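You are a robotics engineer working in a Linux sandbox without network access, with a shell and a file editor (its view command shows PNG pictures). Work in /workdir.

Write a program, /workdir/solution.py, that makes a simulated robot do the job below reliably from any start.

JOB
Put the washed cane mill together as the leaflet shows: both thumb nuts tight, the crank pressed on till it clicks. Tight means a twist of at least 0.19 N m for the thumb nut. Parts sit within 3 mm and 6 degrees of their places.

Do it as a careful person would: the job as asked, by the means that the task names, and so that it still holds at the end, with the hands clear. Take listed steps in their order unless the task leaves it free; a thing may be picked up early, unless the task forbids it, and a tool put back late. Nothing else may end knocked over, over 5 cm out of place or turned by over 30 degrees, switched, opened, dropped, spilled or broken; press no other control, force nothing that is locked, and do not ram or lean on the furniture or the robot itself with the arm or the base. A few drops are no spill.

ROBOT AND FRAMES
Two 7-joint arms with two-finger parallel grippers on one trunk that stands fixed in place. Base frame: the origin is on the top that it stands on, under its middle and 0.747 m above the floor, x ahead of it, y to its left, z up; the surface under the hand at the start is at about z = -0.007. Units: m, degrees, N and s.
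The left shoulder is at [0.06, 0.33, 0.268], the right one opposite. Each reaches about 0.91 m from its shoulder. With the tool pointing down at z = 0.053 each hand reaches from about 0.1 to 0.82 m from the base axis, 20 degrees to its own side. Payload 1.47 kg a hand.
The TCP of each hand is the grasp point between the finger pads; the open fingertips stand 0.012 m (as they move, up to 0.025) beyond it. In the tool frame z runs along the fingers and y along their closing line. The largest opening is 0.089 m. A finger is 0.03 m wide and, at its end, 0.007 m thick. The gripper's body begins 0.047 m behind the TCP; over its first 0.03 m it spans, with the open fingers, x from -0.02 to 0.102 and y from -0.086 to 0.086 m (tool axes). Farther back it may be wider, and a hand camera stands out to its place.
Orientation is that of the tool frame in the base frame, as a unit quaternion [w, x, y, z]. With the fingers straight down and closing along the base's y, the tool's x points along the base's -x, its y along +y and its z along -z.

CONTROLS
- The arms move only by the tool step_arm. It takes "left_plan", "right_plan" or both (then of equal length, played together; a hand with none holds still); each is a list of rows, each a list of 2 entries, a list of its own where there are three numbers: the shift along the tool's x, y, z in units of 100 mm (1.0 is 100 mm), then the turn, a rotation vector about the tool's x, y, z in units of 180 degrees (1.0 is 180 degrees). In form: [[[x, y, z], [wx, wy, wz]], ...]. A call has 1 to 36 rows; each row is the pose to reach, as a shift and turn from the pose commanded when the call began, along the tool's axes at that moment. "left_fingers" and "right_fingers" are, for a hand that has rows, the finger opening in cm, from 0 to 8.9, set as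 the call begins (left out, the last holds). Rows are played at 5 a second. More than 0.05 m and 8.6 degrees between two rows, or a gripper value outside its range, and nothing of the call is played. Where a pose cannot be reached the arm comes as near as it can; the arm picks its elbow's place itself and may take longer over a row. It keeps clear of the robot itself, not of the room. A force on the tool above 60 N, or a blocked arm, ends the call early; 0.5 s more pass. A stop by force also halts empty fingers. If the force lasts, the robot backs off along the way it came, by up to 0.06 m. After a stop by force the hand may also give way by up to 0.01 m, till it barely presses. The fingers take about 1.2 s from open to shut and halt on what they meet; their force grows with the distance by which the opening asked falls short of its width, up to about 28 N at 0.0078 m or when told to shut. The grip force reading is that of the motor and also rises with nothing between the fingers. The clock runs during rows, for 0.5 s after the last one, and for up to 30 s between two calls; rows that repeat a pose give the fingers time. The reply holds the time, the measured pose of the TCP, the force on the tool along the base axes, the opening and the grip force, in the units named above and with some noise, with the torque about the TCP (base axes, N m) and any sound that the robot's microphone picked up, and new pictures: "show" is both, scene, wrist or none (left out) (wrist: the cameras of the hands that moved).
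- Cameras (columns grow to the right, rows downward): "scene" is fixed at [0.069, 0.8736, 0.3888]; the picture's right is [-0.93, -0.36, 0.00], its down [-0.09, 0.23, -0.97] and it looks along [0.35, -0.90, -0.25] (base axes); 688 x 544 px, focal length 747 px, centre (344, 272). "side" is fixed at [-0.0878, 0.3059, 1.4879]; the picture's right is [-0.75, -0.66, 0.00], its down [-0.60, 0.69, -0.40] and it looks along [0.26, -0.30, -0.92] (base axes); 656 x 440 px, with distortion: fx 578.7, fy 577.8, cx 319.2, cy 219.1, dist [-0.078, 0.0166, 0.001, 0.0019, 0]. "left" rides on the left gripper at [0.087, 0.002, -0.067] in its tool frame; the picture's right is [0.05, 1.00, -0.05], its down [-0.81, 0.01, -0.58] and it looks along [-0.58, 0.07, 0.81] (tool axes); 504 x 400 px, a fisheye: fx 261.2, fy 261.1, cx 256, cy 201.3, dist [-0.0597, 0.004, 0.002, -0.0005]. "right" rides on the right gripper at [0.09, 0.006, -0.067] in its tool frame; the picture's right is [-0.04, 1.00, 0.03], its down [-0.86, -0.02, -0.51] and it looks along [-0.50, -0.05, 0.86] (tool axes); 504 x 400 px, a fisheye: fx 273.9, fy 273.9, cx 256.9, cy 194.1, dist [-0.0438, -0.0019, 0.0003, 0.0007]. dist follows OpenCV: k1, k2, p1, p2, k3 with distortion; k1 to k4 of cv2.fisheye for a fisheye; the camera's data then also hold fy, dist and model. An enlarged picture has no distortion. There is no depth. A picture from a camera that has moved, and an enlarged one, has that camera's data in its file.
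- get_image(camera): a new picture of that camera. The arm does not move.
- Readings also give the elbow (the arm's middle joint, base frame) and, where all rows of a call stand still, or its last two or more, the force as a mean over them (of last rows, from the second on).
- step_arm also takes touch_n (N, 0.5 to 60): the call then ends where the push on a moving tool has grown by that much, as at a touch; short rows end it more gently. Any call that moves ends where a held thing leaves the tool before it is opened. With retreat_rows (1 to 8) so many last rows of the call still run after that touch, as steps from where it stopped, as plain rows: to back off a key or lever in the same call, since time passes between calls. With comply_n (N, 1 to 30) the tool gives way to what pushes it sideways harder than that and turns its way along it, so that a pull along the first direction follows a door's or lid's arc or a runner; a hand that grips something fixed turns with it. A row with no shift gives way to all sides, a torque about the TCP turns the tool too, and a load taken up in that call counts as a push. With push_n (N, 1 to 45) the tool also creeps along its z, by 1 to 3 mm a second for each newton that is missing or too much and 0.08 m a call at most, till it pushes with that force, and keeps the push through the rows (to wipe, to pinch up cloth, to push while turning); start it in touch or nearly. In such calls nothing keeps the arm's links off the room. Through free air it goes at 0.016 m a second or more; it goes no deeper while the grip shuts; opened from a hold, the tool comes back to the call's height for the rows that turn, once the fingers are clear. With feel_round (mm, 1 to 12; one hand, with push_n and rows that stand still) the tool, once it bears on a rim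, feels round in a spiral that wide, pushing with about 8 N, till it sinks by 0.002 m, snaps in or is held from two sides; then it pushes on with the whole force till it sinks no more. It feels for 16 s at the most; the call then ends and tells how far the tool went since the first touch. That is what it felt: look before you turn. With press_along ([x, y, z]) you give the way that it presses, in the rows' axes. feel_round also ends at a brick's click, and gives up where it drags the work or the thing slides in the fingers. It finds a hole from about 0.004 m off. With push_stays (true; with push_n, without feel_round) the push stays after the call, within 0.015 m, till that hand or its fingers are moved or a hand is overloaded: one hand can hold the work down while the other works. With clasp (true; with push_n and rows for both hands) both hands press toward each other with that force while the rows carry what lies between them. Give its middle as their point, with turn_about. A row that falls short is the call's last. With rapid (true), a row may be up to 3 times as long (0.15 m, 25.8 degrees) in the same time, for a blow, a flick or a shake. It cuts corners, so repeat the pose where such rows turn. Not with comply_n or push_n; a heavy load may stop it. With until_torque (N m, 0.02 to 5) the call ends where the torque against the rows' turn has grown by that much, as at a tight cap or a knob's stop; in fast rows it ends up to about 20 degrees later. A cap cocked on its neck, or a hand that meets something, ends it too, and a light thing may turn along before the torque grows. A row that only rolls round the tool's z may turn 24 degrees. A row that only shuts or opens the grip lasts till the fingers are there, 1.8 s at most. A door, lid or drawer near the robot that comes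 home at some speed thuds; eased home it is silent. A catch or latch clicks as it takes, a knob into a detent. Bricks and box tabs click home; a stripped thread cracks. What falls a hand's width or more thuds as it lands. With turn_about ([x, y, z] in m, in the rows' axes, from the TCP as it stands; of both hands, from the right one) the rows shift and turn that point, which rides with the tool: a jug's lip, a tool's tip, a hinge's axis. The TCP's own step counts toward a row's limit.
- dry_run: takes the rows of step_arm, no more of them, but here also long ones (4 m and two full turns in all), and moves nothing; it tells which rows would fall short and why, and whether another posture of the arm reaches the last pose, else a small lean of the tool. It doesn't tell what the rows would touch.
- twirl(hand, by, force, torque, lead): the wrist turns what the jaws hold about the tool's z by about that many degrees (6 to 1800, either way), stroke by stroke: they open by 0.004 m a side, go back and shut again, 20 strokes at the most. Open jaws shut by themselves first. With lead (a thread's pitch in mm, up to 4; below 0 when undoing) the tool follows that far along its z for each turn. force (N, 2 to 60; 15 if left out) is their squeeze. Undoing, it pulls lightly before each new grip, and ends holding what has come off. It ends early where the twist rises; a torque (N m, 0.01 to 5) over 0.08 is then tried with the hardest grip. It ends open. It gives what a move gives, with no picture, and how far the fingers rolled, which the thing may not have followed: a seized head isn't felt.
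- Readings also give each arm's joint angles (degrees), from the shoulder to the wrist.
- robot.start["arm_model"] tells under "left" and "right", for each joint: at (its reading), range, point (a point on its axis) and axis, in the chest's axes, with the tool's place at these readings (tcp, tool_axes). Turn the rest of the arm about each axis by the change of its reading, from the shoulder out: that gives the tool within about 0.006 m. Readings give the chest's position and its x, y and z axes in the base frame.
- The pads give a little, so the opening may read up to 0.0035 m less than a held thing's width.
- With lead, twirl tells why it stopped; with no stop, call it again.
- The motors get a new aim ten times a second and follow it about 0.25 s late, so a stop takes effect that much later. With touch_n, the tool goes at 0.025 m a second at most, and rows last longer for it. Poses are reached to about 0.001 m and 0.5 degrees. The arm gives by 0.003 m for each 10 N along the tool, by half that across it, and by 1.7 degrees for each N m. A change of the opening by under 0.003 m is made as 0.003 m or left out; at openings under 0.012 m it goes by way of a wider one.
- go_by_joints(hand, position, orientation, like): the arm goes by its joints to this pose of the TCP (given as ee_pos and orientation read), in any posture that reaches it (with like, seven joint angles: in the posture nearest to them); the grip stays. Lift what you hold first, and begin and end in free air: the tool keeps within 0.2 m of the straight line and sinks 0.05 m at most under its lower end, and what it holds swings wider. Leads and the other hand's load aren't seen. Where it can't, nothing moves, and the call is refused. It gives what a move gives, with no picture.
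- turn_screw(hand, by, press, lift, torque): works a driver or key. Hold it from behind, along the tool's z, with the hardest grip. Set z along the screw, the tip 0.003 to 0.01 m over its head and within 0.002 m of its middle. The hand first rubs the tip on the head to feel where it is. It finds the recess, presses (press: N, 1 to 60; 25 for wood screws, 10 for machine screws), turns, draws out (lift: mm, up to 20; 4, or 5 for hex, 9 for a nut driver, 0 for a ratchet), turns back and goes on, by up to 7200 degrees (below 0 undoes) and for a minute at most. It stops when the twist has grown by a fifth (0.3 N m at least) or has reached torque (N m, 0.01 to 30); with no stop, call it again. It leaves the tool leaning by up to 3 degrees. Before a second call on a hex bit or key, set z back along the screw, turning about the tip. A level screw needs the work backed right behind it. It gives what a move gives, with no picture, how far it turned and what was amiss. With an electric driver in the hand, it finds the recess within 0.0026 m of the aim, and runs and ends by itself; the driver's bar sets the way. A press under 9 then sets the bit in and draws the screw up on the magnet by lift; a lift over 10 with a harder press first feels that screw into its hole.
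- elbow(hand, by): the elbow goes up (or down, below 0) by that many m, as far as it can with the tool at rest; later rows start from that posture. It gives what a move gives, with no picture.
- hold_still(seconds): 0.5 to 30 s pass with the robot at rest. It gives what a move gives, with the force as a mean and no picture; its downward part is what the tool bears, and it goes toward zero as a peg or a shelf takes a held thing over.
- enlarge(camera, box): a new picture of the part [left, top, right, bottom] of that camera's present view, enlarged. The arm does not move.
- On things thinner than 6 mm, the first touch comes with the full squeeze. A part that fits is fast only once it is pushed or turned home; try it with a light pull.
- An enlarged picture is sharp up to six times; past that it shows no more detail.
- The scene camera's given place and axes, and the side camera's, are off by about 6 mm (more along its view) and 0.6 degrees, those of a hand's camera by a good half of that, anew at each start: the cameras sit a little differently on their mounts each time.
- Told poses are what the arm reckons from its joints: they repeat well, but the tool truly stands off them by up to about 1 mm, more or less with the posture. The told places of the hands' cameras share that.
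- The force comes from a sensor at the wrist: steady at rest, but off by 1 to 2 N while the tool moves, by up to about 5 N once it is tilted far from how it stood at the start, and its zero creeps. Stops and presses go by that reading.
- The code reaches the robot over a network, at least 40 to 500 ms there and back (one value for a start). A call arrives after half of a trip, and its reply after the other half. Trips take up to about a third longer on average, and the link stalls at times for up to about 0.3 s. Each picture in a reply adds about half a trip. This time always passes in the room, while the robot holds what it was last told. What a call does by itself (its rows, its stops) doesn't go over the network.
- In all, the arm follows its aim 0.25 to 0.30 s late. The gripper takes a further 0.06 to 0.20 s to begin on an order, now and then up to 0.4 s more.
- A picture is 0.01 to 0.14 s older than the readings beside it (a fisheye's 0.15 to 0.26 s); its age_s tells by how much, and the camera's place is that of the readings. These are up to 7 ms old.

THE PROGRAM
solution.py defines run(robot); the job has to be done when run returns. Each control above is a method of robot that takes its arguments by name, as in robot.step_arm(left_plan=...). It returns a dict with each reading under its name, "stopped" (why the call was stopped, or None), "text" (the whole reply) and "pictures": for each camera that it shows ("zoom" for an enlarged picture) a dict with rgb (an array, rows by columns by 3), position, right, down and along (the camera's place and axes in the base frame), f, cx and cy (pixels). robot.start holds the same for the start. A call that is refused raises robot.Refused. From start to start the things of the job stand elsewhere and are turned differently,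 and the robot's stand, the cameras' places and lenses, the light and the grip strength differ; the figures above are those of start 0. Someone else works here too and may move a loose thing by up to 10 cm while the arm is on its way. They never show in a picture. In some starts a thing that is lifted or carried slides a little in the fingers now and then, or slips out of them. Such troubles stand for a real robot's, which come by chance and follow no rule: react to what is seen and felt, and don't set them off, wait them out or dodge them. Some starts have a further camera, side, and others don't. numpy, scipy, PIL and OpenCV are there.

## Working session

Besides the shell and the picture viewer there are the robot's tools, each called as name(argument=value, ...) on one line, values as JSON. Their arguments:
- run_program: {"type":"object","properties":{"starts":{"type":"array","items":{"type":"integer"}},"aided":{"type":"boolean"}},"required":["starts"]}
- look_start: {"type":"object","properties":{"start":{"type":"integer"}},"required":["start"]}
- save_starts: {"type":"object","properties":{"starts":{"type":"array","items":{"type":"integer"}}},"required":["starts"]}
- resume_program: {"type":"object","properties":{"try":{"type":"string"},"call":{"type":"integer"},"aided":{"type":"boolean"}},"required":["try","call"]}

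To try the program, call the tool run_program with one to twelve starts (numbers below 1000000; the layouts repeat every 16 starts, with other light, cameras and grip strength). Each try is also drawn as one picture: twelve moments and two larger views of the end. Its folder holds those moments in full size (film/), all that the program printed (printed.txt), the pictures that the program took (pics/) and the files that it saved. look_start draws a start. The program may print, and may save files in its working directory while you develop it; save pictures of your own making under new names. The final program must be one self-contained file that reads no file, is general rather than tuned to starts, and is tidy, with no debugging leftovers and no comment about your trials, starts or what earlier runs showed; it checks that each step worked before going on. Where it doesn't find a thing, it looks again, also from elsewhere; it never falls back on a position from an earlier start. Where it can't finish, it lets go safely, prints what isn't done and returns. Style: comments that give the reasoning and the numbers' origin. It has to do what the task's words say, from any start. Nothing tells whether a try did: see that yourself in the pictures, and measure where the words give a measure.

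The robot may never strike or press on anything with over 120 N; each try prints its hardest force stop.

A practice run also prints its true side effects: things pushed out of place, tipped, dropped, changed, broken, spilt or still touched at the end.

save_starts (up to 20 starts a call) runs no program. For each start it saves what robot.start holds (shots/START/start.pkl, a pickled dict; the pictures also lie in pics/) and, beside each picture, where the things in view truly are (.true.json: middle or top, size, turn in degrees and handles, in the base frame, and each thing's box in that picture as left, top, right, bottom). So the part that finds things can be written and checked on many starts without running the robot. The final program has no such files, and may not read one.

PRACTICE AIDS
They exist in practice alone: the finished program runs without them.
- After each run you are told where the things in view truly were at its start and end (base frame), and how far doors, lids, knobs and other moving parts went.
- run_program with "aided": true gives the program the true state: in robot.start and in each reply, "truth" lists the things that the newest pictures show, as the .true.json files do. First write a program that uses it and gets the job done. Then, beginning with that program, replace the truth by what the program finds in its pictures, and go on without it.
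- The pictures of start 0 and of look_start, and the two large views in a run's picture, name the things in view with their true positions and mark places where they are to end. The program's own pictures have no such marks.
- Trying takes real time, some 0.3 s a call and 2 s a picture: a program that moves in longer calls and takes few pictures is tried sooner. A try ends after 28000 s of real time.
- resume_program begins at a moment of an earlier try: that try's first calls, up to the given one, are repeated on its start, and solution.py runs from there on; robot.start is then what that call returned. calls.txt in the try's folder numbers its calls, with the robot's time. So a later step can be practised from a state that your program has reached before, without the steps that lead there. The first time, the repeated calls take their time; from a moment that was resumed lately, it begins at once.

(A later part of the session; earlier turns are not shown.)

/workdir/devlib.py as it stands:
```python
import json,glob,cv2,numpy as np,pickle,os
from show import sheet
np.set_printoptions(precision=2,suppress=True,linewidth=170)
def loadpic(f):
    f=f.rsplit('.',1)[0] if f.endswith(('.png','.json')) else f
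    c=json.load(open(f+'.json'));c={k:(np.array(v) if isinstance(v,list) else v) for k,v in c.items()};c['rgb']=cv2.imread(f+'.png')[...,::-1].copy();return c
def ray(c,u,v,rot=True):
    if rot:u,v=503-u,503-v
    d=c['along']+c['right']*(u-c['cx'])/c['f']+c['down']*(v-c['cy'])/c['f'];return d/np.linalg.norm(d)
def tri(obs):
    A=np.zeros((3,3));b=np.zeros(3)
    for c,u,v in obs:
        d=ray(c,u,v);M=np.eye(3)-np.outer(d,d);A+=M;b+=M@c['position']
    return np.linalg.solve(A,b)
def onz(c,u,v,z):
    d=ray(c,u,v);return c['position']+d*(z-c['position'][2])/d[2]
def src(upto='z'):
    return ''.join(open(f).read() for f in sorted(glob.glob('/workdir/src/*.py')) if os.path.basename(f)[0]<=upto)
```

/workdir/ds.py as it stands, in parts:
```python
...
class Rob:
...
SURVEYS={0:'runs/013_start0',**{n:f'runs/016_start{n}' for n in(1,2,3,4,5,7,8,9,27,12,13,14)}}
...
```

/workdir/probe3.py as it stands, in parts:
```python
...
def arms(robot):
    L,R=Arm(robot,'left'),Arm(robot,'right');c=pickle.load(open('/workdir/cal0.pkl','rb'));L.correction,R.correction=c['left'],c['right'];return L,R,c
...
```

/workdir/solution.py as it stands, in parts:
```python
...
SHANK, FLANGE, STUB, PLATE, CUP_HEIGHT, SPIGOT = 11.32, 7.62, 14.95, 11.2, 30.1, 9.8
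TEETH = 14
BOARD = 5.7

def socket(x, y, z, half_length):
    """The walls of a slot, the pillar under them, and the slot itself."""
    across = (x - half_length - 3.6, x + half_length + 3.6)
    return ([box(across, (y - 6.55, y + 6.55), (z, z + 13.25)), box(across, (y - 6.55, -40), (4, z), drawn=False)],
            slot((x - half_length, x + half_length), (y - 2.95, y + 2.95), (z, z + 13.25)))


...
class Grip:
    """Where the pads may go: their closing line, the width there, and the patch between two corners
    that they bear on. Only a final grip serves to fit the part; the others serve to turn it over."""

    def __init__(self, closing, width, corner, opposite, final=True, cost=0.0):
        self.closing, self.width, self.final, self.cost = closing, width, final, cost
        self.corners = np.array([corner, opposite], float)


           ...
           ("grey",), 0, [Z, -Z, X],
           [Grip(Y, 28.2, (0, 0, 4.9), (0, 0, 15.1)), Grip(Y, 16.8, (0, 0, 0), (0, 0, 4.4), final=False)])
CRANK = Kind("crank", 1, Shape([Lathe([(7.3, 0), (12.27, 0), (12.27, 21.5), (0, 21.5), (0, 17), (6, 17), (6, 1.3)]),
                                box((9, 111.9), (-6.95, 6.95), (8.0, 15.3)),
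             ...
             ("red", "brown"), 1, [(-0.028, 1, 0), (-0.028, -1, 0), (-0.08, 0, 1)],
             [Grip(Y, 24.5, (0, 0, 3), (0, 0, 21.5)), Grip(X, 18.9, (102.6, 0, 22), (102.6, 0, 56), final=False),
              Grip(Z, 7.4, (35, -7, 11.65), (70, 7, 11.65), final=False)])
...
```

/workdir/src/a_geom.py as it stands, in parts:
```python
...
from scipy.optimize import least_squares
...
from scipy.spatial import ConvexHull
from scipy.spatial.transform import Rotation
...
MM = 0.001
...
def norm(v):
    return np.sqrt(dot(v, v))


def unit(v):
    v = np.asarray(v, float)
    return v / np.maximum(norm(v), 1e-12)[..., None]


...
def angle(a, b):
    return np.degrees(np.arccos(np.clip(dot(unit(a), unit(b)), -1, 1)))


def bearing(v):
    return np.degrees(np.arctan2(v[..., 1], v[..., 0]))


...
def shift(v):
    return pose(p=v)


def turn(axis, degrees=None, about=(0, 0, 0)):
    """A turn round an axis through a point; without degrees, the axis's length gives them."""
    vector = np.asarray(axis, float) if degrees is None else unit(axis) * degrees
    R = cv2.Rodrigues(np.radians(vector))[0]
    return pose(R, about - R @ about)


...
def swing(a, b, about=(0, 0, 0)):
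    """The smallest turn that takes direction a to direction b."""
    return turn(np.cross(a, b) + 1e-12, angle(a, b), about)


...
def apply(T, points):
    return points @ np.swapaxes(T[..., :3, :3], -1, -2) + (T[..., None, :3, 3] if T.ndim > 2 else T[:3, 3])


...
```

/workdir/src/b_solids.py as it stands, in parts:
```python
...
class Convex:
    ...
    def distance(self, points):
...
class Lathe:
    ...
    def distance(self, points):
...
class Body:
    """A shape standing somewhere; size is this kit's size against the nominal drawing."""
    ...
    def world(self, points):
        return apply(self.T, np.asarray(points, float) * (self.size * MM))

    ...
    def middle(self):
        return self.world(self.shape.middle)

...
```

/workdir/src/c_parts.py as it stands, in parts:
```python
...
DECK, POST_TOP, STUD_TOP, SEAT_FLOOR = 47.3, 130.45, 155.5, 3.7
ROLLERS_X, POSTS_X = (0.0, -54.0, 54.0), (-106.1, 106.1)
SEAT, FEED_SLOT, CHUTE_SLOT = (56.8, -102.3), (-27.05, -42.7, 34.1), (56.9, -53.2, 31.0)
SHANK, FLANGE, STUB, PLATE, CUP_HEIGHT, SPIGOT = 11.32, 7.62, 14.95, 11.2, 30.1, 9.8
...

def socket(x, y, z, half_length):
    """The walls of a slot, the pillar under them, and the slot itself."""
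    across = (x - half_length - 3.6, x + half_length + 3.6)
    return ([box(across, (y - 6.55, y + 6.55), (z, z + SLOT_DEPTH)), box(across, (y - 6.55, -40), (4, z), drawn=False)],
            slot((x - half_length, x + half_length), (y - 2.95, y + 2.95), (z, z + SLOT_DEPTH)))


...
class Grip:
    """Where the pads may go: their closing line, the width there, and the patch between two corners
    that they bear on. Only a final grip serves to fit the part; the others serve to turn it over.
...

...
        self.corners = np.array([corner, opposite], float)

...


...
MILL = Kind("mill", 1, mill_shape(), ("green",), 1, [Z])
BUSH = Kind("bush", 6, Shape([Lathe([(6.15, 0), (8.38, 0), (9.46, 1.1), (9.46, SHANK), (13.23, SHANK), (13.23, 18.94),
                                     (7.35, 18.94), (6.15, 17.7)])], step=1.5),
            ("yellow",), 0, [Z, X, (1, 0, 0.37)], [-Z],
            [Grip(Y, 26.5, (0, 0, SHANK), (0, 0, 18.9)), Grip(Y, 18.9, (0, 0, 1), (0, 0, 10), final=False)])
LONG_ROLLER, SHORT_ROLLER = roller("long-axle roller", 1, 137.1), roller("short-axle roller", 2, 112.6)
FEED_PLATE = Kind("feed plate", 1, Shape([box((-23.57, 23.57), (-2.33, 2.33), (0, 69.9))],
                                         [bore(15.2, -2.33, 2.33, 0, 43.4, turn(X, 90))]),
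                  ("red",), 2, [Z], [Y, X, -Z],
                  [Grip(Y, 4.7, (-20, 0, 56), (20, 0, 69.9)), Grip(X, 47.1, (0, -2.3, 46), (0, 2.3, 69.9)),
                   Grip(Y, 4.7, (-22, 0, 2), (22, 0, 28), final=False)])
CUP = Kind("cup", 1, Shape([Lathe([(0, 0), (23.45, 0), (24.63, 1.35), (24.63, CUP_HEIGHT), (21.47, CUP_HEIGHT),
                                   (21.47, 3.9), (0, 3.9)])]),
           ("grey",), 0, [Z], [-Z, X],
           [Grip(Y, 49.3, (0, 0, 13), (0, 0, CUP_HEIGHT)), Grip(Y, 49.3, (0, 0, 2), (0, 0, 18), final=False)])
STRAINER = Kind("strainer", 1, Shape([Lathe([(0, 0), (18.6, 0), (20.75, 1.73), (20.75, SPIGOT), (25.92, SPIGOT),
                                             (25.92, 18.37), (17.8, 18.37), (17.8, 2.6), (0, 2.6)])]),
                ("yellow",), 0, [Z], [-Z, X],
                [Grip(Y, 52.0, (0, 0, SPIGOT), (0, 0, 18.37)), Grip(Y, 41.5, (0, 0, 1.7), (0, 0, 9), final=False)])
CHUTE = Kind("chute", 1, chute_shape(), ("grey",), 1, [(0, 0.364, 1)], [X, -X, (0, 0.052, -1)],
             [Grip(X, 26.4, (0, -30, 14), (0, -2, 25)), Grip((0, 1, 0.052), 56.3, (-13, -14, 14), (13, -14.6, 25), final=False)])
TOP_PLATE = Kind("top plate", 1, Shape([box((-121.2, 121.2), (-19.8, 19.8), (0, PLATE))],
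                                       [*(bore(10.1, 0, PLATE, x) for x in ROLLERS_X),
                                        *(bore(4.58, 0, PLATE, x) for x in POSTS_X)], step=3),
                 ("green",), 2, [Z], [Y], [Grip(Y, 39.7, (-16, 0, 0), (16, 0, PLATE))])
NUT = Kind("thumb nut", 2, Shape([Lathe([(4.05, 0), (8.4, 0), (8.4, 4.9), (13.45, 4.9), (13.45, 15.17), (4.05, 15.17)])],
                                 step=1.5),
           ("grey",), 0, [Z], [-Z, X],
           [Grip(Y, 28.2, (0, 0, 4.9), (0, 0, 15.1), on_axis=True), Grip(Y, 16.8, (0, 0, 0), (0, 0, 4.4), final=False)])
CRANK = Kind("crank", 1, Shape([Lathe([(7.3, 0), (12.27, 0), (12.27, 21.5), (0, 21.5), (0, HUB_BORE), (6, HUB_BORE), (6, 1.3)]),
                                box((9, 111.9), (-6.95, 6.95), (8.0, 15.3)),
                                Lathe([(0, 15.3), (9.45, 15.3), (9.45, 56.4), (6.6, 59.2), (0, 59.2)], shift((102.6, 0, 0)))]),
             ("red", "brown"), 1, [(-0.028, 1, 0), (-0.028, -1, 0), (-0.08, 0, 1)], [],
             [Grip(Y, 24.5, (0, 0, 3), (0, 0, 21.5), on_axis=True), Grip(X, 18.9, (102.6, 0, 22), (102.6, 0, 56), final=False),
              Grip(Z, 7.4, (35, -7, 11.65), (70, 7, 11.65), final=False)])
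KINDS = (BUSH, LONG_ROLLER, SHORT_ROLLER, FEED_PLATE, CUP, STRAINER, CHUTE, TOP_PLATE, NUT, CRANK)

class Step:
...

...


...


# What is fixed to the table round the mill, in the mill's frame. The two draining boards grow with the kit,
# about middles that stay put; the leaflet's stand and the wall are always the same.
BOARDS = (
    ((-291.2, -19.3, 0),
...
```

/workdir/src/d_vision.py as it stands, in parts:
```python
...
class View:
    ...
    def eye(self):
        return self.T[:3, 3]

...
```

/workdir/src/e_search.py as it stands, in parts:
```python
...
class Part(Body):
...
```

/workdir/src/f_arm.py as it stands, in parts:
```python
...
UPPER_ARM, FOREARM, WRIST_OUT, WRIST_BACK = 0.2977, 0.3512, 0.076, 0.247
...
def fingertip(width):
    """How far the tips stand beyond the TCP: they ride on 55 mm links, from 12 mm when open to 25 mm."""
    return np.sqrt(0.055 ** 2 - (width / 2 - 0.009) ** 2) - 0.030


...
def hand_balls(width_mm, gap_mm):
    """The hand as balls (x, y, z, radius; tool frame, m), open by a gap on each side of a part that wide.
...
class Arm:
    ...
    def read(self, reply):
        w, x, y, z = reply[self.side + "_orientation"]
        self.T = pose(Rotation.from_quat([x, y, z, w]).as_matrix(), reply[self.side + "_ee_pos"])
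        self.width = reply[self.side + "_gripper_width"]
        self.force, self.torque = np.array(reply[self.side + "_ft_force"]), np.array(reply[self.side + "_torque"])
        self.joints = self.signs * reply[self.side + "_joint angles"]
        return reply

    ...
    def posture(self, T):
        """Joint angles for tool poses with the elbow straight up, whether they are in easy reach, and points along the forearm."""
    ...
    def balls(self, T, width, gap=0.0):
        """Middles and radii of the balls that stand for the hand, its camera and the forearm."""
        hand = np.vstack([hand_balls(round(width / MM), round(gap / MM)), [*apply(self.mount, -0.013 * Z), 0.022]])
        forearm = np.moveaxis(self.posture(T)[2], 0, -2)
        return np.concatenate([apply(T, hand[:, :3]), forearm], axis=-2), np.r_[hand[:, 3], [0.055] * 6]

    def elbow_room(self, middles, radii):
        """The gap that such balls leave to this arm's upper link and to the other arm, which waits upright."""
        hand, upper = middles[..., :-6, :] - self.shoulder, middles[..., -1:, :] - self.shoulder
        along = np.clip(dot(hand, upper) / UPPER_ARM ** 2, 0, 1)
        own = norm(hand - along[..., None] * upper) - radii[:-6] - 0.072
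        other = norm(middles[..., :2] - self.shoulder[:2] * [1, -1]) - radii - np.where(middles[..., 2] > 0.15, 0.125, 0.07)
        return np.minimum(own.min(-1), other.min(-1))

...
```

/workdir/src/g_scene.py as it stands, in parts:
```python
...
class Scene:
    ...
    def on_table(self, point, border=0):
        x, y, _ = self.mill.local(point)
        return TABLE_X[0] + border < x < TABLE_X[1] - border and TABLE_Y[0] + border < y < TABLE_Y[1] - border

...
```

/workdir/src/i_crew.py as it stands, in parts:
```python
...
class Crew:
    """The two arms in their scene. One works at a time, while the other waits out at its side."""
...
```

View /workdir/v/a.png

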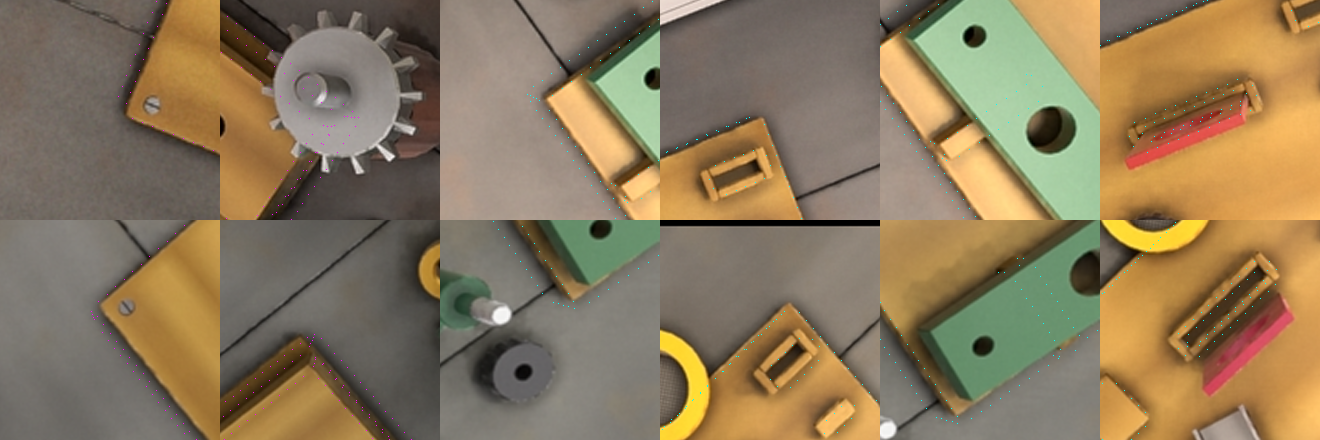

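```bash
cd /workdir && sed -i 's/box((-134.8, 134.8), (-108, 108), (-20, BOARD))/box((-133, 134.5), (-105.5, 107.5), (-20, BOARD))/' src/c_parts.py && cat > src/h_plan.py <<'E'
# ----------------------------------------------------------------------------
# Choosing grasps. Costs have no unit: 1 is a slight drawback, such as a tool
# that leans by 45 degrees.
# ----------------------------------------------------------------------------

GAP = 0.003         # the open fingers pass this far off each side: three times what the cameras err by
HOP = 4.0           # the cost of setting a part down and taking it up anew
STEEPEST = 62       # leaning further, the wrist comes down on the table
RISES = np.array([0, 4, 9, 16, 25, 37, 52, 70, 92, 118, 150]) * MM


def spins(count):
    return np.array([turn(Z, 360 * i / count) for i in range(count)])


class Grasp:
    """The tool's pose in the part's frame. Turned round a part's own axis, it counts as the same grasp."""

    def __init__(self, grip, T, width, cost=0.0):
        self.grip, self.T, self.width, self.cost = grip, T, width, cost


@functools.cache
def grasps_for(kind, size):
    """Every way of laying the pads on a grip's patch: from all round its closing line, off centre, deep and shallow."""
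    part, found = Body(kind.shape, np.eye(4), size), []
    for grip in kind.grips:
        width, centre = grip.width * size * MM, part.world(grip.corners.mean(0))
        patch = part.world(list(itertools.product(*(np.unique(np.linspace(a, b, 12)) for a, b in grip.corners.T)))) - centre
        hand = hand_balls(round(width / MM), 1)
        for degrees, flip in itertools.product(range(0, 360, 15), (0, 180) if kind.turns == 1 else (0,)):
            R = turn(grip.closing, degrees) @ swing(Y, grip.closing) @ turn(Z, flip)
            q = patch @ R[:3, :3] / MM
            end = q[:, 2].max()
            for offset, depth in itertools.product((0, -5, 5, -10, 10), [end - 1.5, end + 3, end + 9] + [end / 2] * int(end > 8)):
                borne = q[(np.abs(q[:, 0] - offset) < 14) & (q[:, 2] < depth) & (q[:, 2] > depth - 39)]
                T = shift(centre) @ R @ shift((offset * MM, 0, depth * MM - fingertip(width)))
                if len(borne) > len(q) / 3 and np.all(part.distance(apply(T, hand[:, :3])) > hand[:, 3] - 0.0003):
                    # A long line of contact keeps the part from pivoting between the pads.
                    found.append(Grasp(grip, T, width, grip.cost + abs(offset) / 12 + 8 / norm(np.ptp(borne, axis=0)) + depth / 200))
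    return found


class Stop:
    """A pose that the part has on its way. Of the poses that look the same, any will do."""

    def __init__(self, T, turns, final=False):
        self.T, self.poses, self.final = T, T @ spins(turns), final


class Planner:
    """Finds the cheapest way for one part. Hands always come down and go up plumb, however the tool leans."""

    def __init__(self, crew, part, *ignored):
        self.scene, self.arms, self.part = crew.scene, crew.arms, part
        self.bodies = self.scene.bodies(part, *ignored)
        # Teeth are brought into step later, by a slight turn of the wrist.
        self.turns = part.kind.turns if part.kind.turns in (1, 2) else 24

    def lift(self, T):
        return max(self.scene.ceiling - Body(self.part.shape, T, self.part.size).world(self.part.shape.hull)[:, 2].min(), 0.06)

    def rough_costs(self, arm, stop, tools):
        """What can be told at a glance: the lean, and whether the arm is about long enough."""
        lean, flange = angle(tools[..., :3, 2], -Z), tools[..., :3, 3] - WRIST_BACK * tools[..., :3, 2] - arm.shoulder
        within = (lean < STEEPEST) & (norm(flange + self.lift(stop.T) * Z) < 0.71) & (norm(flange[..., :2]) > 0.15)
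        return np.where(within & (np.abs(tools[..., 2, 1]) < 0.5), (lean / (25 if stop.final else 45)) ** 2, np.inf)

    def costs(self, arm, stop, grasp):
        """The cost of this grasp at each of the stop's poses; endless where it can't be had."""
        tools, lift, placed = stop.poses @ grasp.T, self.lift(stop.T), Body(self.part.shape, stop.T, self.part.size)
        costs = self.rough_costs(arm, stop, tools)
        hand = hand_balls(round(grasp.width / MM), round(GAP / MM))
        for rises, bodies in ((RISES[:1], self.bodies), (RISES[:7], [placed]), (RISES[RISES < lift], self.bodies)):
            live = np.isfinite(costs)
            if not live.any():
                return costs
            swept = apply(tools[live], hand[:, :3]) + rises[:, None, None, None] * Z
            room = self.scene.room(swept, hand[:, 3], bodies, enough=0.008)
            costs[live] += np.where(room.min(0) < 0, np.inf, 0)
        costs[live] += 2 * (1 - room.mean(0) / 0.008)
        ends = np.array([tools[live], shift(lift * Z) @ tools[live]])
        joints, easy, _ = arm.posture(ends)
        middles, radii = arm.balls(ends, grasp.width, GAP)
        free = easy & (arm.elbow_room(middles, radii) > 0) & (self.scene.room(middles[..., -7:, :], radii[-7:], self.bodies) > 0.003)
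        costs[live] += np.where(free.all(0), ((joints[0] / [300, 1e3, 1e3, 1e3, 100, 1e3, 250]) ** 2).sum(-1), np.inf)
        # The camera should have a free line to the part.
        sight = np.linspace((tools[live] @ arm.mount)[:, :3, 3], tools[live, :3, 3], 8, axis=1)
        costs[live] += np.minimum(-self.scene.room(sight, 0.01, self.bodies, enough=0) / 0.01, 1)
        return costs

    def has_headroom(self, stop):
        """Whether the part itself passes the loose ones. Neighbours often touch, so it may graze them."""
        skin = Body(self.part.shape, stop.T, self.part.size).world(self.part.shape.skin)
        loose = [body for body in self.bodies if body in self.scene.parts and not body.fitted]
        return self.scene.room(skin + np.arange(0.006, 0.15, 0.006)[:, None, None] * Z, 0.0, loose).min() > -0.0012

    def resting_stops(self):
        """Ways to lay the part on the bare table: at the freest spot in easy reach of each arm, and of both."""
        scene, part = self.scene, self.part
        spots = np.array([(x, y, scene.level + 0.004) for x in np.arange(0.1, 0.66, 0.02) for y in np.arange(-0.7, 0.7, 0.02)])
        spots = spots[[scene.on_table(spot, border=100) for spot in spots]]
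        room = np.min([body.distance(spots, within=0.2) for body in scene.bodies()], axis=0) - part.radius
        stretch = np.array([np.abs(norm((spots - arm.shoulder)[:, :2]) - 0.4) for arm in self.arms])
        chosen = {np.argmax(np.where(room > 0.005, np.minimum(room, 0.09) - 2 * off ** 2, -9)) for off in (*stretch, stretch.max(0))}
        for spot, rest in itertools.product(spots[list(chosen)], part.kind.rests):
            for heading in range(0, 1 if rest[2, 2] > 0.999 and self.turns > 2 else 360, 45):
                lying = Body(part.shape, turn(Z, heading) @ rest, part.size)
                foot = np.r_[lying.middle[:2], lying.world(part.shape.hull)[:, 2].min()]
                yield Stop(shift(np.r_[spot[:2], scene.level] - foot) @ lying.T, self.turns)

    def route(self, ends, between=()):
        """The cheapest chain of carries to one of the ends: its cost, and its first carry (arm, grasp, tool pose, stop).

        All grasps begin with their rough costs; only those on the route that looks best are examined, till it holds."""
        grasps, stops = grasps_for(self.part.kind, self.part.size), [Stop(self.part.T, self.turns), *between, *ends]
        poses, own = np.array([grasp.T for grasp in grasps]), np.array([grasp.cost + HOP for grasp in grasps])
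        final = np.array([grasp.grip.serves_to_fit(grasp.T) for grasp in grasps])
        table = np.full((len(stops), len(self.arms), len(grasps)), np.inf)
        for row, stop in zip(table, stops):
            if self.has_headroom(stop):
                tools = stop.poses @ poses[:, None]
                row[:] = [np.where(final | (not stop.final), self.rough_costs(arm, stop, tools).min(1), np.inf) for arm in self.arms]
        carries, examined = np.array([(table + row + own).min((1, 2)) for row in table]), {}
        while len(examined) < 4000:
            total, before = dijkstra(carries, indices=0, return_predecessors=True)
            way = [len(stops) - len(ends) + np.argmin(total[-len(ends):])]
            if np.isinf(total[way[0]]):
                break
            while way[0]:
                way.insert(0, before[way[0]])
            used = [(s, *np.unravel_index(np.argmin(table[a] + table[b] + own), table.shape[1:]))
                    for a, b in itertools.pairwise(way) for s in (a, b)]
            self.used, self.examined, self.stops = used, examined, stops  #D
            if all(key in examined for key in used):
                _, a, g = used[0]
                return total[way[-1]], (self.arms[a], grasps[g], examined[used[0]] @ grasps[g].T, stops[way[1]])
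            for s, a, g in set(used) - set(examined):
                costs = self.costs(self.arms[a], stops[s], grasps[g])
                table[s, a, g], examined[s, a, g] = costs.min(), stops[s].poses[costs.argmin()]
                carries[s] = carries[:, s] = (table + table[s] + own).min((1, 2))
        return np.inf, None


E
python3 - <<'E'
s=open('/workdir/src/a_geom.py').read()
s=s.replace("from scipy.spatial import ConvexHull","from scipy.sparse.csgraph import dijkstra\nfrom scipy.spatial import ConvexHull")
open('/workdir/src/a_geom.py','w').write(s)
s=open('/workdir/src/c_parts.py').read()
s=s.replace('''    that they bear on. Only a final grip serves to fit the part; the others serve to turn it over."""

    def __init__(self, closing, width, corner, opposite, final=True, cost=0.0):
        self.closing, self.width, self.final, self.cost = closing, width, final, cost
        self.corners = np.array([corner, opposite], float)
''','''    that they bear on. Only a final grip serves to fit the part; the others serve to turn it over.
    What is to be screwed or pressed on must be held with the tool on its axis."""

    def __init__(self, closing, width, corner, opposite, final=True, on_axis=False, cost=0.0):
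        self.closing, self.width, self.final, self.on_axis, self.cost = unit(closing), width, final, on_axis, cost
        self.corners = np.array([corner, opposite], float)

    def serves_to_fit(self, tool):
        return self.final and (not self.on_axis or tool[2, 2] < -0.999 and norm(tool[:2, 3]) < 0.002)
''')
s=s.replace("Grip(Y, 28.2, (0, 0, 4.9), (0, 0, 15.1))","Grip(Y, 28.2, (0, 0, 4.9), (0, 0, 15.1), on_axis=True)")
s=s.replace("Grip(Y, 24.5, (0, 0, 3), (0, 0, 21.5))","Grip(Y, 24.5, (0, 0, 3), (0, 0, 21.5), on_axis=True)")
s=s.replace('''
# What is fixed to the table round''','''

class Step:
    """One part's place in the mill's frame, and how far above that it first can touch (mm)."""

    def __init__(self, kind, where, place, entry):
        self.kind, self.name, self.place, self.entry = kind, f"{kind.name} {where}", np.array(place), entry
        self.part = None    # the part, once it is seen to sit there


def leaflet():
    sides, plate_top = ("middle", "left", "right"), POST_TOP + PLATE
    roller_foot = DECK + FLANGE - STUB
    rollers = list(zip((LONG_ROLLER, SHORT_ROLLER, SHORT_ROLLER), sides, ROLLERS_X))
    return [*(Step(BUSH, f"in the base ({side})", (x, 0, DECK - SHANK), SHANK) for _, side, x in rollers),
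            *(Step(kind, f"in its bush ({side})", (x, 0, roller_foot), STUB) for kind, side, x in rollers),
            Step(FEED_PLATE, "in the wide slot", FEED_SLOT, SLOT_DEPTH),
            Step(CUP, "in its seat", (*SEAT, SEAT_FLOOR), 7),
            Step(STRAINER, "on the cup", (*SEAT, SEAT_FLOOR + CUP_HEIGHT - SPIGOT), SPIGOT),
            Step(CHUTE, "in the small slot", CHUTE_SLOT, SLOT_DEPTH),
            Step(TOP_PLATE, "on the posts", (0, 0, POST_TOP), STUD_TOP - POST_TOP),
            *(Step(BUSH, f"in the top plate ({side})", (x, 0, plate_top - SHANK),
                   roller_foot + kind.shape.high[2] - plate_top + SHANK) for kind, side, x in rollers),
            *(Step(NUT, f"tight on its stud ({side})", (x, 0, plate_top), STUD_TOP - plate_top)
              for side, x in zip(sides[1:], POSTS_X)),
            Step(CRANK, "clicked onto the long axle", (0, 0, roller_foot + LONG_ROLLER.shape.high[2] - HUB_BORE), HUB_BORE)]


# What is fixed to the table round''')
s=s.replace("TEETH = 14\nBOARD = 5.7","SLOT_DEPTH, HUB_BORE, BOARD, TEETH = 13.25, 17.0, 5.7, 14").replace("z + 13.25","z + SLOT_DEPTH").replace("(0, 17), (6, 17)","(0, HUB_BORE), (6, HUB_BORE)")
open('/workdir/src/c_parts.py','w').write(s)
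E
cat > t_plan.py <<'E'
from ds import *
REC=pickle.load(open('rec.pkl','rb'));K={k.name:k for k in KINDS}
def one(n):
    c=Crew(Rob(n));cal=pickle.load(open(SURVEYS[n]+'/cal.pkl','rb'));sc=c.scene;sc.mill=Part(MILL,cal['M'],cal['size'])
    sc.parts=[Part(K[k],T,cal['size']) for k,T in REC[n]];out=[];t00=time.process_time()
    for st in leaflet():
        G=sc.mill.T@shift(st.place*sc.mill.size*MM);t0=time.process_time()
        cand=[p for p in sc.parts if p.kind is st.kind and not p.fitted]
        if not cand:
            p=Part(st.kind,G,sc.mill.size);p.fitted=True;sc.parts.append(p);continue
        res=[]
        for p in cand:
            pl=Planner(c,p);res.append((pl.route([Stop(G,pl.turns,True)]),pl))
        if min(r[0][0] for r in res)>2*HOP+3:
            res=[]
            for p in cand:
                pl=Planner(c,p);res.append((pl.route([Stop(G,pl.turns,True)],list(pl.resting_stops())),pl))
        (cost,leg),pl=min(res,key=lambda r:r[0][0])
        d=''
        if leg:
            gs=grasps_for(st.kind,sc.mill.size)
            for i,(s,a,g) in enumerate(pl.used):
                W=pl.examined[s,a,g]@gs[g].T
                d+=(f" | {'LR'[a]} w{gs[g].grip.width:.0f} c{gs[g].cost:.1f}" if i%2==0 else '')+f" t{angle(W[:3,2],-Z):.0f}"
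            d+=f" h{bearing(W[:3,0]@sc.mill.T[:3,:3]):.0f}"
        if len(sys.argv)>1 or cost>9.5 or time.process_time()-t0>8: out.append(f"  {st.name[:22]:22} {cost:.1f} n{len(getattr(pl,'examined',[]))} {time.process_time()-t0:.1f}s{d}")
        pl.part.T=G;pl.part.fitted=True
    print(n,f'{time.process_time()-t00:.0f}s',*out,sep='\n',flush=True)
if __name__=='__main__':
    from multiprocessing import Pool
    Pool(2).map(one,[int(a) for a in sys.argv[1:]] or list(SURVEYS),1)
E
export OPENBLAS_NUM_THREADS=1; python3 t_plan.py 0
```

```text
0
29s
  bush in the base (midd 5.7 n22 1.7s | L w26 c1.4 t0 t0 h60
  bush in the base (left 5.8 n44 1.9s | R w26 c1.4 t0 t0 h150
  bush in the base (righ 5.8 n40 1.5s | L w26 c1.4 t1 t0 h30
  long-axle roller in it 4.4 n4 0.2s | L w11 c0.3 t0 t0 h45
  short-axle roller in i 4.6 n8 0.2s | R w11 c0.5 t0 t0 h135
  short-axle roller in i inf n0 0.1s
  feed plate in the wide 5.8 n230 1.0s | R w47 c1.3 t1 t0 h90
  cup in its seat        5.4 n52 0.7s | R w49 c0.5 t15 t15 h-135
  strainer on the cup    6.2 n66 0.8s | R w52 c1.1 t15 t15 h-165
  chute in the small slo 5.9 n204 1.0s | R w26 c0.8 t16 t0 h-90
  top plate on the posts inf n557 2.5s
  bush in the top plate  6.9 n180 4.2s | R w26 c1.4 t0 t0 h135
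  bush in the top plate  5.9 n92 1.1s | R w26 c1.4 t10 t0 h135
  bush in the top plate  6.0 n108 0.7s | R w26 c1.4 t0 t0 h120
  thumb nut tight on its 5.2 n6 0.1s | R w28 c0.9 t1 t0 h150
  thumb nut tight on its 5.4 n6 0.0s | R w28 c0.9 t2 t0 h120
  crank clicked onto the inf n4001 11.7s
```

```bash
cd /workdir && cat > t_p2.py <<'E'
from ds import *
REC=pickle.load(open('rec.pkl','rb'));K={k.name:k for k in KINDS}
n=int(sys.argv[1])
c=Crew(Rob(n));cal=pickle.load(open(SURVEYS[n]+'/cal.pkl','rb'));sc=c.scene;sc.mill=Part(MILL,cal['M'],cal['size'])
sc.parts=[Part(K[k],T,cal['size']) for k,T in REC[n]]
for p in sc.parts:
    if p.kind in (SHORT_ROLLER,TOP_PLATE,CRANK):
        pl=Planner(c,p);gs=grasps_for(p.kind,p.size);s=Stop(p.T,pl.turns)
        print(p.kind.name,p.middle,'low',(p.world(p.shape.hull)[:,2].min()-sc.level)/MM,'head',pl.has_headroom(s),len(gs),'tilt',angle(p.T[:3,2],Z))
        for a in c.arms:
            cs=np.array([pl.costs(a,s,g).min() for g in gs]);r=np.array([pl.rough_costs(a,s,s.poses@g.T).min() for g in gs])
            print('  ',a.side,np.isfinite(r).sum(),np.isfinite(cs).sum(),sorted({(int(gs[i].grip.width),int(round(angle(gs[i].T[:3,2],-Z)))) for i in np.flatnonzero(np.isfinite(cs))}))
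E
export OPENBLAS_NUM_THREADS=1; python3 t_p2.py 0
```

```text
top plate [ 0.2  -0.43  0.01] low 15.518098538035787 head True 274 tilt 0.24514951296210888
   left 82 0 []
   right 137 5 [(39, 30)]
crank [ 0.42 -0.26  0.  ] low -1.6445766074326718 head True 1743 tilt 89.83407362565855
   left 230 2 [(7, 90)]
   right 490 9 [(7, 90)]
short-axle roller [ 0.14 -0.    0.05] low -4.485468631325166 head True 314 tilt 0.43622648605791026
   left 104 52 [(11, 0), (11, 15), (11, 30), (11, 45), (11, 60)]
   right 104 52 [(11, 0), (11, 15), (11, 30), (11, 45), (11, 60)]
short-axle roller [ 0.48 -0.14  0.04] low -9.94634866606662 head False 314 tilt 3.403444907160892
   left 104 50 [(11, 0), (11, 15), (11, 30), (11, 45), (11, 60)]
   right 104 52 [(11, 0), (11, 15), (11, 30), (11, 45), (11, 60)]
```

```bash
cd /workdir && python3 - <<'E'
s=open('/workdir/src/h_plan.py').read()
s=s.replace('''            for offset, depth in itertools.product((0, -5, 5, -10, 10), [end - 1.5, end + 3, end + 9] + [end / 2] * int(end > 8)):
''','''            depths = [depth for depth in (2, 4.5, 8) if depth < end - 3] + [end - 1.5, end + 4]
            for offset, depth in itertools.product((0, -5.5, 5.5, -11, 11), depths):
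''').replace("len(q) / 3 and","len(q) / 4 and")
open('/workdir/src/h_plan.py','w').write(s)
s=open('/workdir/t_plan.py').read()
s=s.replace(";out=[];",";out=[]\n    for p in sc.parts: p.T=shift(Z*max(0,sc.level-p.world(p.shape.hull)[:,2].min()))@p.T\n    ")
open('/workdir/t_plan.py','w').write(s)
E
export OPENBLAS_NUM_THREADS=1; python3 t_plan.py
```

```text
1
18s
  crank clicked onto the 13.7 n402 2.0s | R w19 c1.1 t47 t45 | L w24 c0.5 t5 t0 h0
0
27s
  crank clicked onto the inf n4000 13.4s
2
13s
  chute in the small slo 11.8 n1048 3.8s | R w26 c0.8 t43 t40 | L w26 c0.3 t20 t0 h-90
  thumb nut tight on its 11.6 n196 1.1s | L w28 c1.0 t20 t15 | L w28 c1.0 t0 t0 h45
3
13s
4
21s
  crank clicked onto the inf n4000 12.6s
5
19s
  bush in the top plate  14.1 n365 3.7s | L w26 c2.8 t30 t60 h-90
  bush in the top plate  14.1 n323 1.8s | R w26 c2.8 t35 t60 h105
  thumb nut tight on its 11.2 n211 1.8s | R w28 c0.9 t30 t15 | R w28 c0.9 t0 t0 h135
  crank clicked onto the 12.8 n588 2.5s | L w19 c1.1 t46 t45 | L w24 c0.5 t5 t0 h0
8
15s
  crank clicked onto the 13.9 n582 2.6s | R w19 c1.8 t30 t60 | L w24 c0.5 t5 t0 h0
7
36s
  bush in the top plate  9.8 n204 2.7s | L w26 c2.4 t31 t30 h45
  bush in the top plate  24.4 n2232 8.0s | R w19 c4.2 t16 t15 | R w26 c2.0 t30 t60 | R w26 c1.5 t0 t0 h150
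  crank clicked onto the inf n4000 13.0s
9
22s
  short-axle roller in i 13.1 n489 3.3s | L w47 c0.8 t6 t5 | L w11 c0.5 t55 t30 h60
27
27s
  short-axle roller in i 12.0 n214 1.7s | L w11 c0.9 t24 t60 | R w11 c0.4 t0 t0 h105
  chute in the small slo inf n830 4.1s
  thumb nut tight on its 11.7 n272 1.5s | R w28 c1.6 t22 t15 | R w28 c0.9 t0 t0 h90
  crank clicked onto the inf n4002 12.4s
12
30s
  crank clicked onto the inf n4000 13.0s
14
24s
  bush in the top plate  11.8 n286 6.4s | L w26 c2.3 t45 t45 h30
  bush in the top plate  17.7 n914 3.2s | L w26 c1.1 t33 t35 | R w26 c2.3 t25 t45 h120
  thumb nut tight on its 10.8 n99 0.7s | R w28 c1.0 t7 t15 | R w28 c1.0 t0 t0 h105
  crank clicked onto the 12.3 n426 2.0s | L w19 c0.5 t31 t60 | L w24 c0.5 t5 t0 h0
13
34s
  chute in the small slo 10.8 n509 2.7s | R w26 c0.8 t29 t25 | L w26 c0.3 t20 t0 h-90
  bush in the top plate  11.3 n248 2.0s | R w26 c2.6 t27 t45 h120
  crank clicked onto the inf n4001 13.3s
```

```bash
cd /workdir && python3 - <<'E'
s=open('/workdir/src/h_plan.py').read()
s=s.replace('''        self.grip, self.T, self.width, self.cost = grip, T, width, cost
''','''        self.grip, self.T, self.width, self.cost = grip, T, width, cost
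        self.hand = hand_balls(round(width / MM), round(GAP / MM))
''')
s=s.replace('''    def rough_costs(self, arm, stop, tools):
        """What can be told at a glance: the lean, and whether the arm is about long enough."""
''','''    def rough_costs(self, arm, stop, tools, hand):
        """What can be told at a glance: the lean, whether the arm is about long enough, and the table."""
''')
s=s.replace('''        return np.where(within & (np.abs(tools[..., 2, 1]) < 0.5), (lean''','''        above = (tools[..., 2, :3] @ np.swapaxes(hand[..., :3], -1, -2) - hand[..., None, :, 3]).min(-1) + tools[..., 2, 3] > self.scene.level
        return np.where(within & above & (np.abs(tools[..., 2, 1]) < 0.5), (lean''')
s=s.replace('''        costs = self.rough_costs(arm, stop, tools)
        hand = hand_balls(round(grasp.width / MM), round(GAP / MM))
''','''        costs, hand = self.rough_costs(arm, stop, tools, grasp.hand), grasp.hand
''')
s=s.replace("self.rough_costs(arm, stop, tools).min(1)","self.rough_costs(arm, stop, tools, hands).min(1)")
s=s.replace('''        final = np.array([grasp.grip.serves_to_fit(grasp.T) for grasp in grasps])
''','''        hands, final = np.array([grasp.hand for grasp in grasps]), np.array([grasp.grip.serves_to_fit(grasp.T) for grasp in grasps])
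''')
open('/workdir/src/h_plan.py','w').write(s)
E
export OPENBLAS_NUM_THREADS=1; python3 t_plan.py | grep -v "nut\|^[0-9]*s$"
```

```text
1
  crank clicked onto the 13.7 n162 1.2s | R w19 c1.1 t47 t45 | L w24 c0.5 t5 t0 h0
0
  crank clicked onto the 17.0 n858 4.4s | R w7 c0.3 t1 t2 | L w19 c0.5 t30 t60 | L w24 c0.5 t5 t0 h0
2
  chute in the small slo 11.8 n358 2.4s | R w26 c0.8 t43 t40 | L w26 c0.3 t20 t0 h-90
3
4
  crank clicked onto the 17.0 n965 4.5s | R w7 c0.3 t2 t2 | L w19 c0.5 t30 t60 | R w24 c0.5 t5 t0 h180
5
  bush in the top plate  14.1 n192 2.9s | L w26 c2.8 t30 t60 h-90
  bush in the top plate  14.1 n220 1.5s | R w26 c2.8 t35 t60 h105
  crank clicked onto the 12.8 n359 1.9s | L w19 c1.1 t46 t45 | L w24 c0.5 t5 t0 h0
8
  crank clicked onto the 13.9 n123 1.0s | R w19 c1.8 t30 t60 | L w24 c0.5 t5 t0 h0
7
  bush in the top plate  9.8 n180 2.3s | L w26 c2.4 t31 t30 h45
  bush in the top plate  24.4 n697 3.2s | R w19 c4.2 t16 t15 | R w26 c2.0 t30 t60 | R w26 c1.5 t0 t0 h150
  crank clicked onto the 17.4 n1076 5.0s | L w7 c0.4 t3 t2 | L w19 c1.1 t45 t45 | L w24 c0.5 t5 t0 h0
27
  short-axle roller in i 12.0 n214 1.7s | L w11 c0.9 t24 t60 | R w11 c0.4 t0 t0 h105
  chute in the small slo inf n612 3.6s
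  crank clicked onto the 17.0 n623 3.1s | R w19 c0.4 t5 t2 | R w19 c0.5 t30 t60 | L w24 c0.5 t5 t0 h0
9
  short-axle roller in i 13.1 n489 3.3s | L w47 c0.8 t6 t5 | L w11 c0.5 t55 t30 h60
12
  crank clicked onto the 16.8 n831 4.0s | L w7 c0.3 t3 t2 | L w19 c0.5 t30 t60 | L w24 c0.5 t5 t0 h0
13
  chute in the small slo 10.8 n302 2.0s | R w26 c0.8 t29 t25 | L w26 c0.3 t20 t0 h-90
  bush in the top plate  11.3 n144 1.6s | R w26 c2.6 t27 t45 h120
  crank clicked onto the 17.5 n1171 6.0s | L w7 c0.4 t4 t2 | L w19 c1.1 t45 t45 | R w24 c0.5 t5 t0 h-180
14
  bush in the top plate  11.8 n278 5.2s | L w26 c2.3 t45 t45 h30
  bush in the top plate  17.7 n389 1.9s | L w26 c1.1 t33 t35 | R w26 c2.3 t25 t45 h120
  crank clicked onto the 12.3 n182 1.3s | L w19 c0.5 t31 t60 | L w24 c0.5 t5 t0 h0
```

```bash
cd /workdir && sed -i 's/(25 if stop.final else 45)/(20 if stop.final else 45)/' src/h_plan.py && grep -h -o "stopped[^|]*|" runs/01[12]_start0/printed.txt | sort | uniq -c | head -5; python3 - <<'E'
import pickle
s=pickle.load(open('/workdir/shots/0/start.pkl','rb'));print(list(s))
E
grep -h "left the tool" -r runs/01[012]_start0/*.txt | cut -c1-400 | head -3; head -c 600 runs/012_start0/calls.txt
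```

```text
['stopped', 'text', 't', 'left_ee_pos', 'left_orientation', 'left_ft_force', 'left_torque', 'left_gripper_width', 'left_gripper_force', 'left_joint angles', 'left_elbow', 'right_ee_pos', 'right_orientation', 'right_ft_force', 'right_torque', 'right_gripper_width', 'right_gripper_force', 'right_joint angles', 'right_elbow', 'chest position', 'chest axes', 'pictures', 'arm_model']
go right 398.8 [-44.2   9.9   0.  122.    0.8  48.2 -48.8] [-42.2  12.6  -1.7 124.5   0.7  42.8 -48.5] [ -1.5   3.1 -32.2] stopped in row 3 (right hand): the held thing left the tool; the commanded pose is now the measured one
go right 456.6 [  7.8 -10.   -0.  148.7  -0.2  41.2  -4. ] [  7.2  -9.8   0.6 148.6   0.   41.1  -4.3] [ 0.7 -0.3  0.3] stopped in row 5 (right hand): the held thing left the tool; the commanded pose is now the measured one
go right 20.8 [ -44.1   10.     0.   123.3    0.5   46.7 -138.2] [ -42.6   10.    -1.5  123.2    0.7   46.6 -138.3] [0.4 0.  0.7] stopped in row 5 (right hand): the held thing left the tool; the commanded pose is now the measured one
1 6.3 s go_by_joints
2 12.5 s go_by_joints
3 14.5 s step_arm
4 14.5 s enlarge
5 15.9 s step_arm
6 16.0 s enlarge
7 18.2 s step_arm
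8 19.6 s step_arm
9 20.8 s step_arm
10 22.4 s hold_still
11 22.4 s enlarge
12 24.4 s step_arm
13 29.3 s go_by_joints
14 30.5 s go_by_joints
15 32.1 s step_arm
16 32.2 s enlarge
17 34.4 s step_arm
18 34.4 s enlarge
19 36.7 s step_arm
20 36.7 s enlarge
21 38.9 s step_arm
22 39.0 s enlarge
23 41.9 s go_by_joints
24 44.1 s step_arm
25 44.2 s enlarge
26 46.4 s step_arm
27 46.5 s enlarge
28 48.7 s step_arm
29 48.7 s enlarge
30 51.0 s step_arm
31 51.0 s enlarge
32 53.2 s 
```

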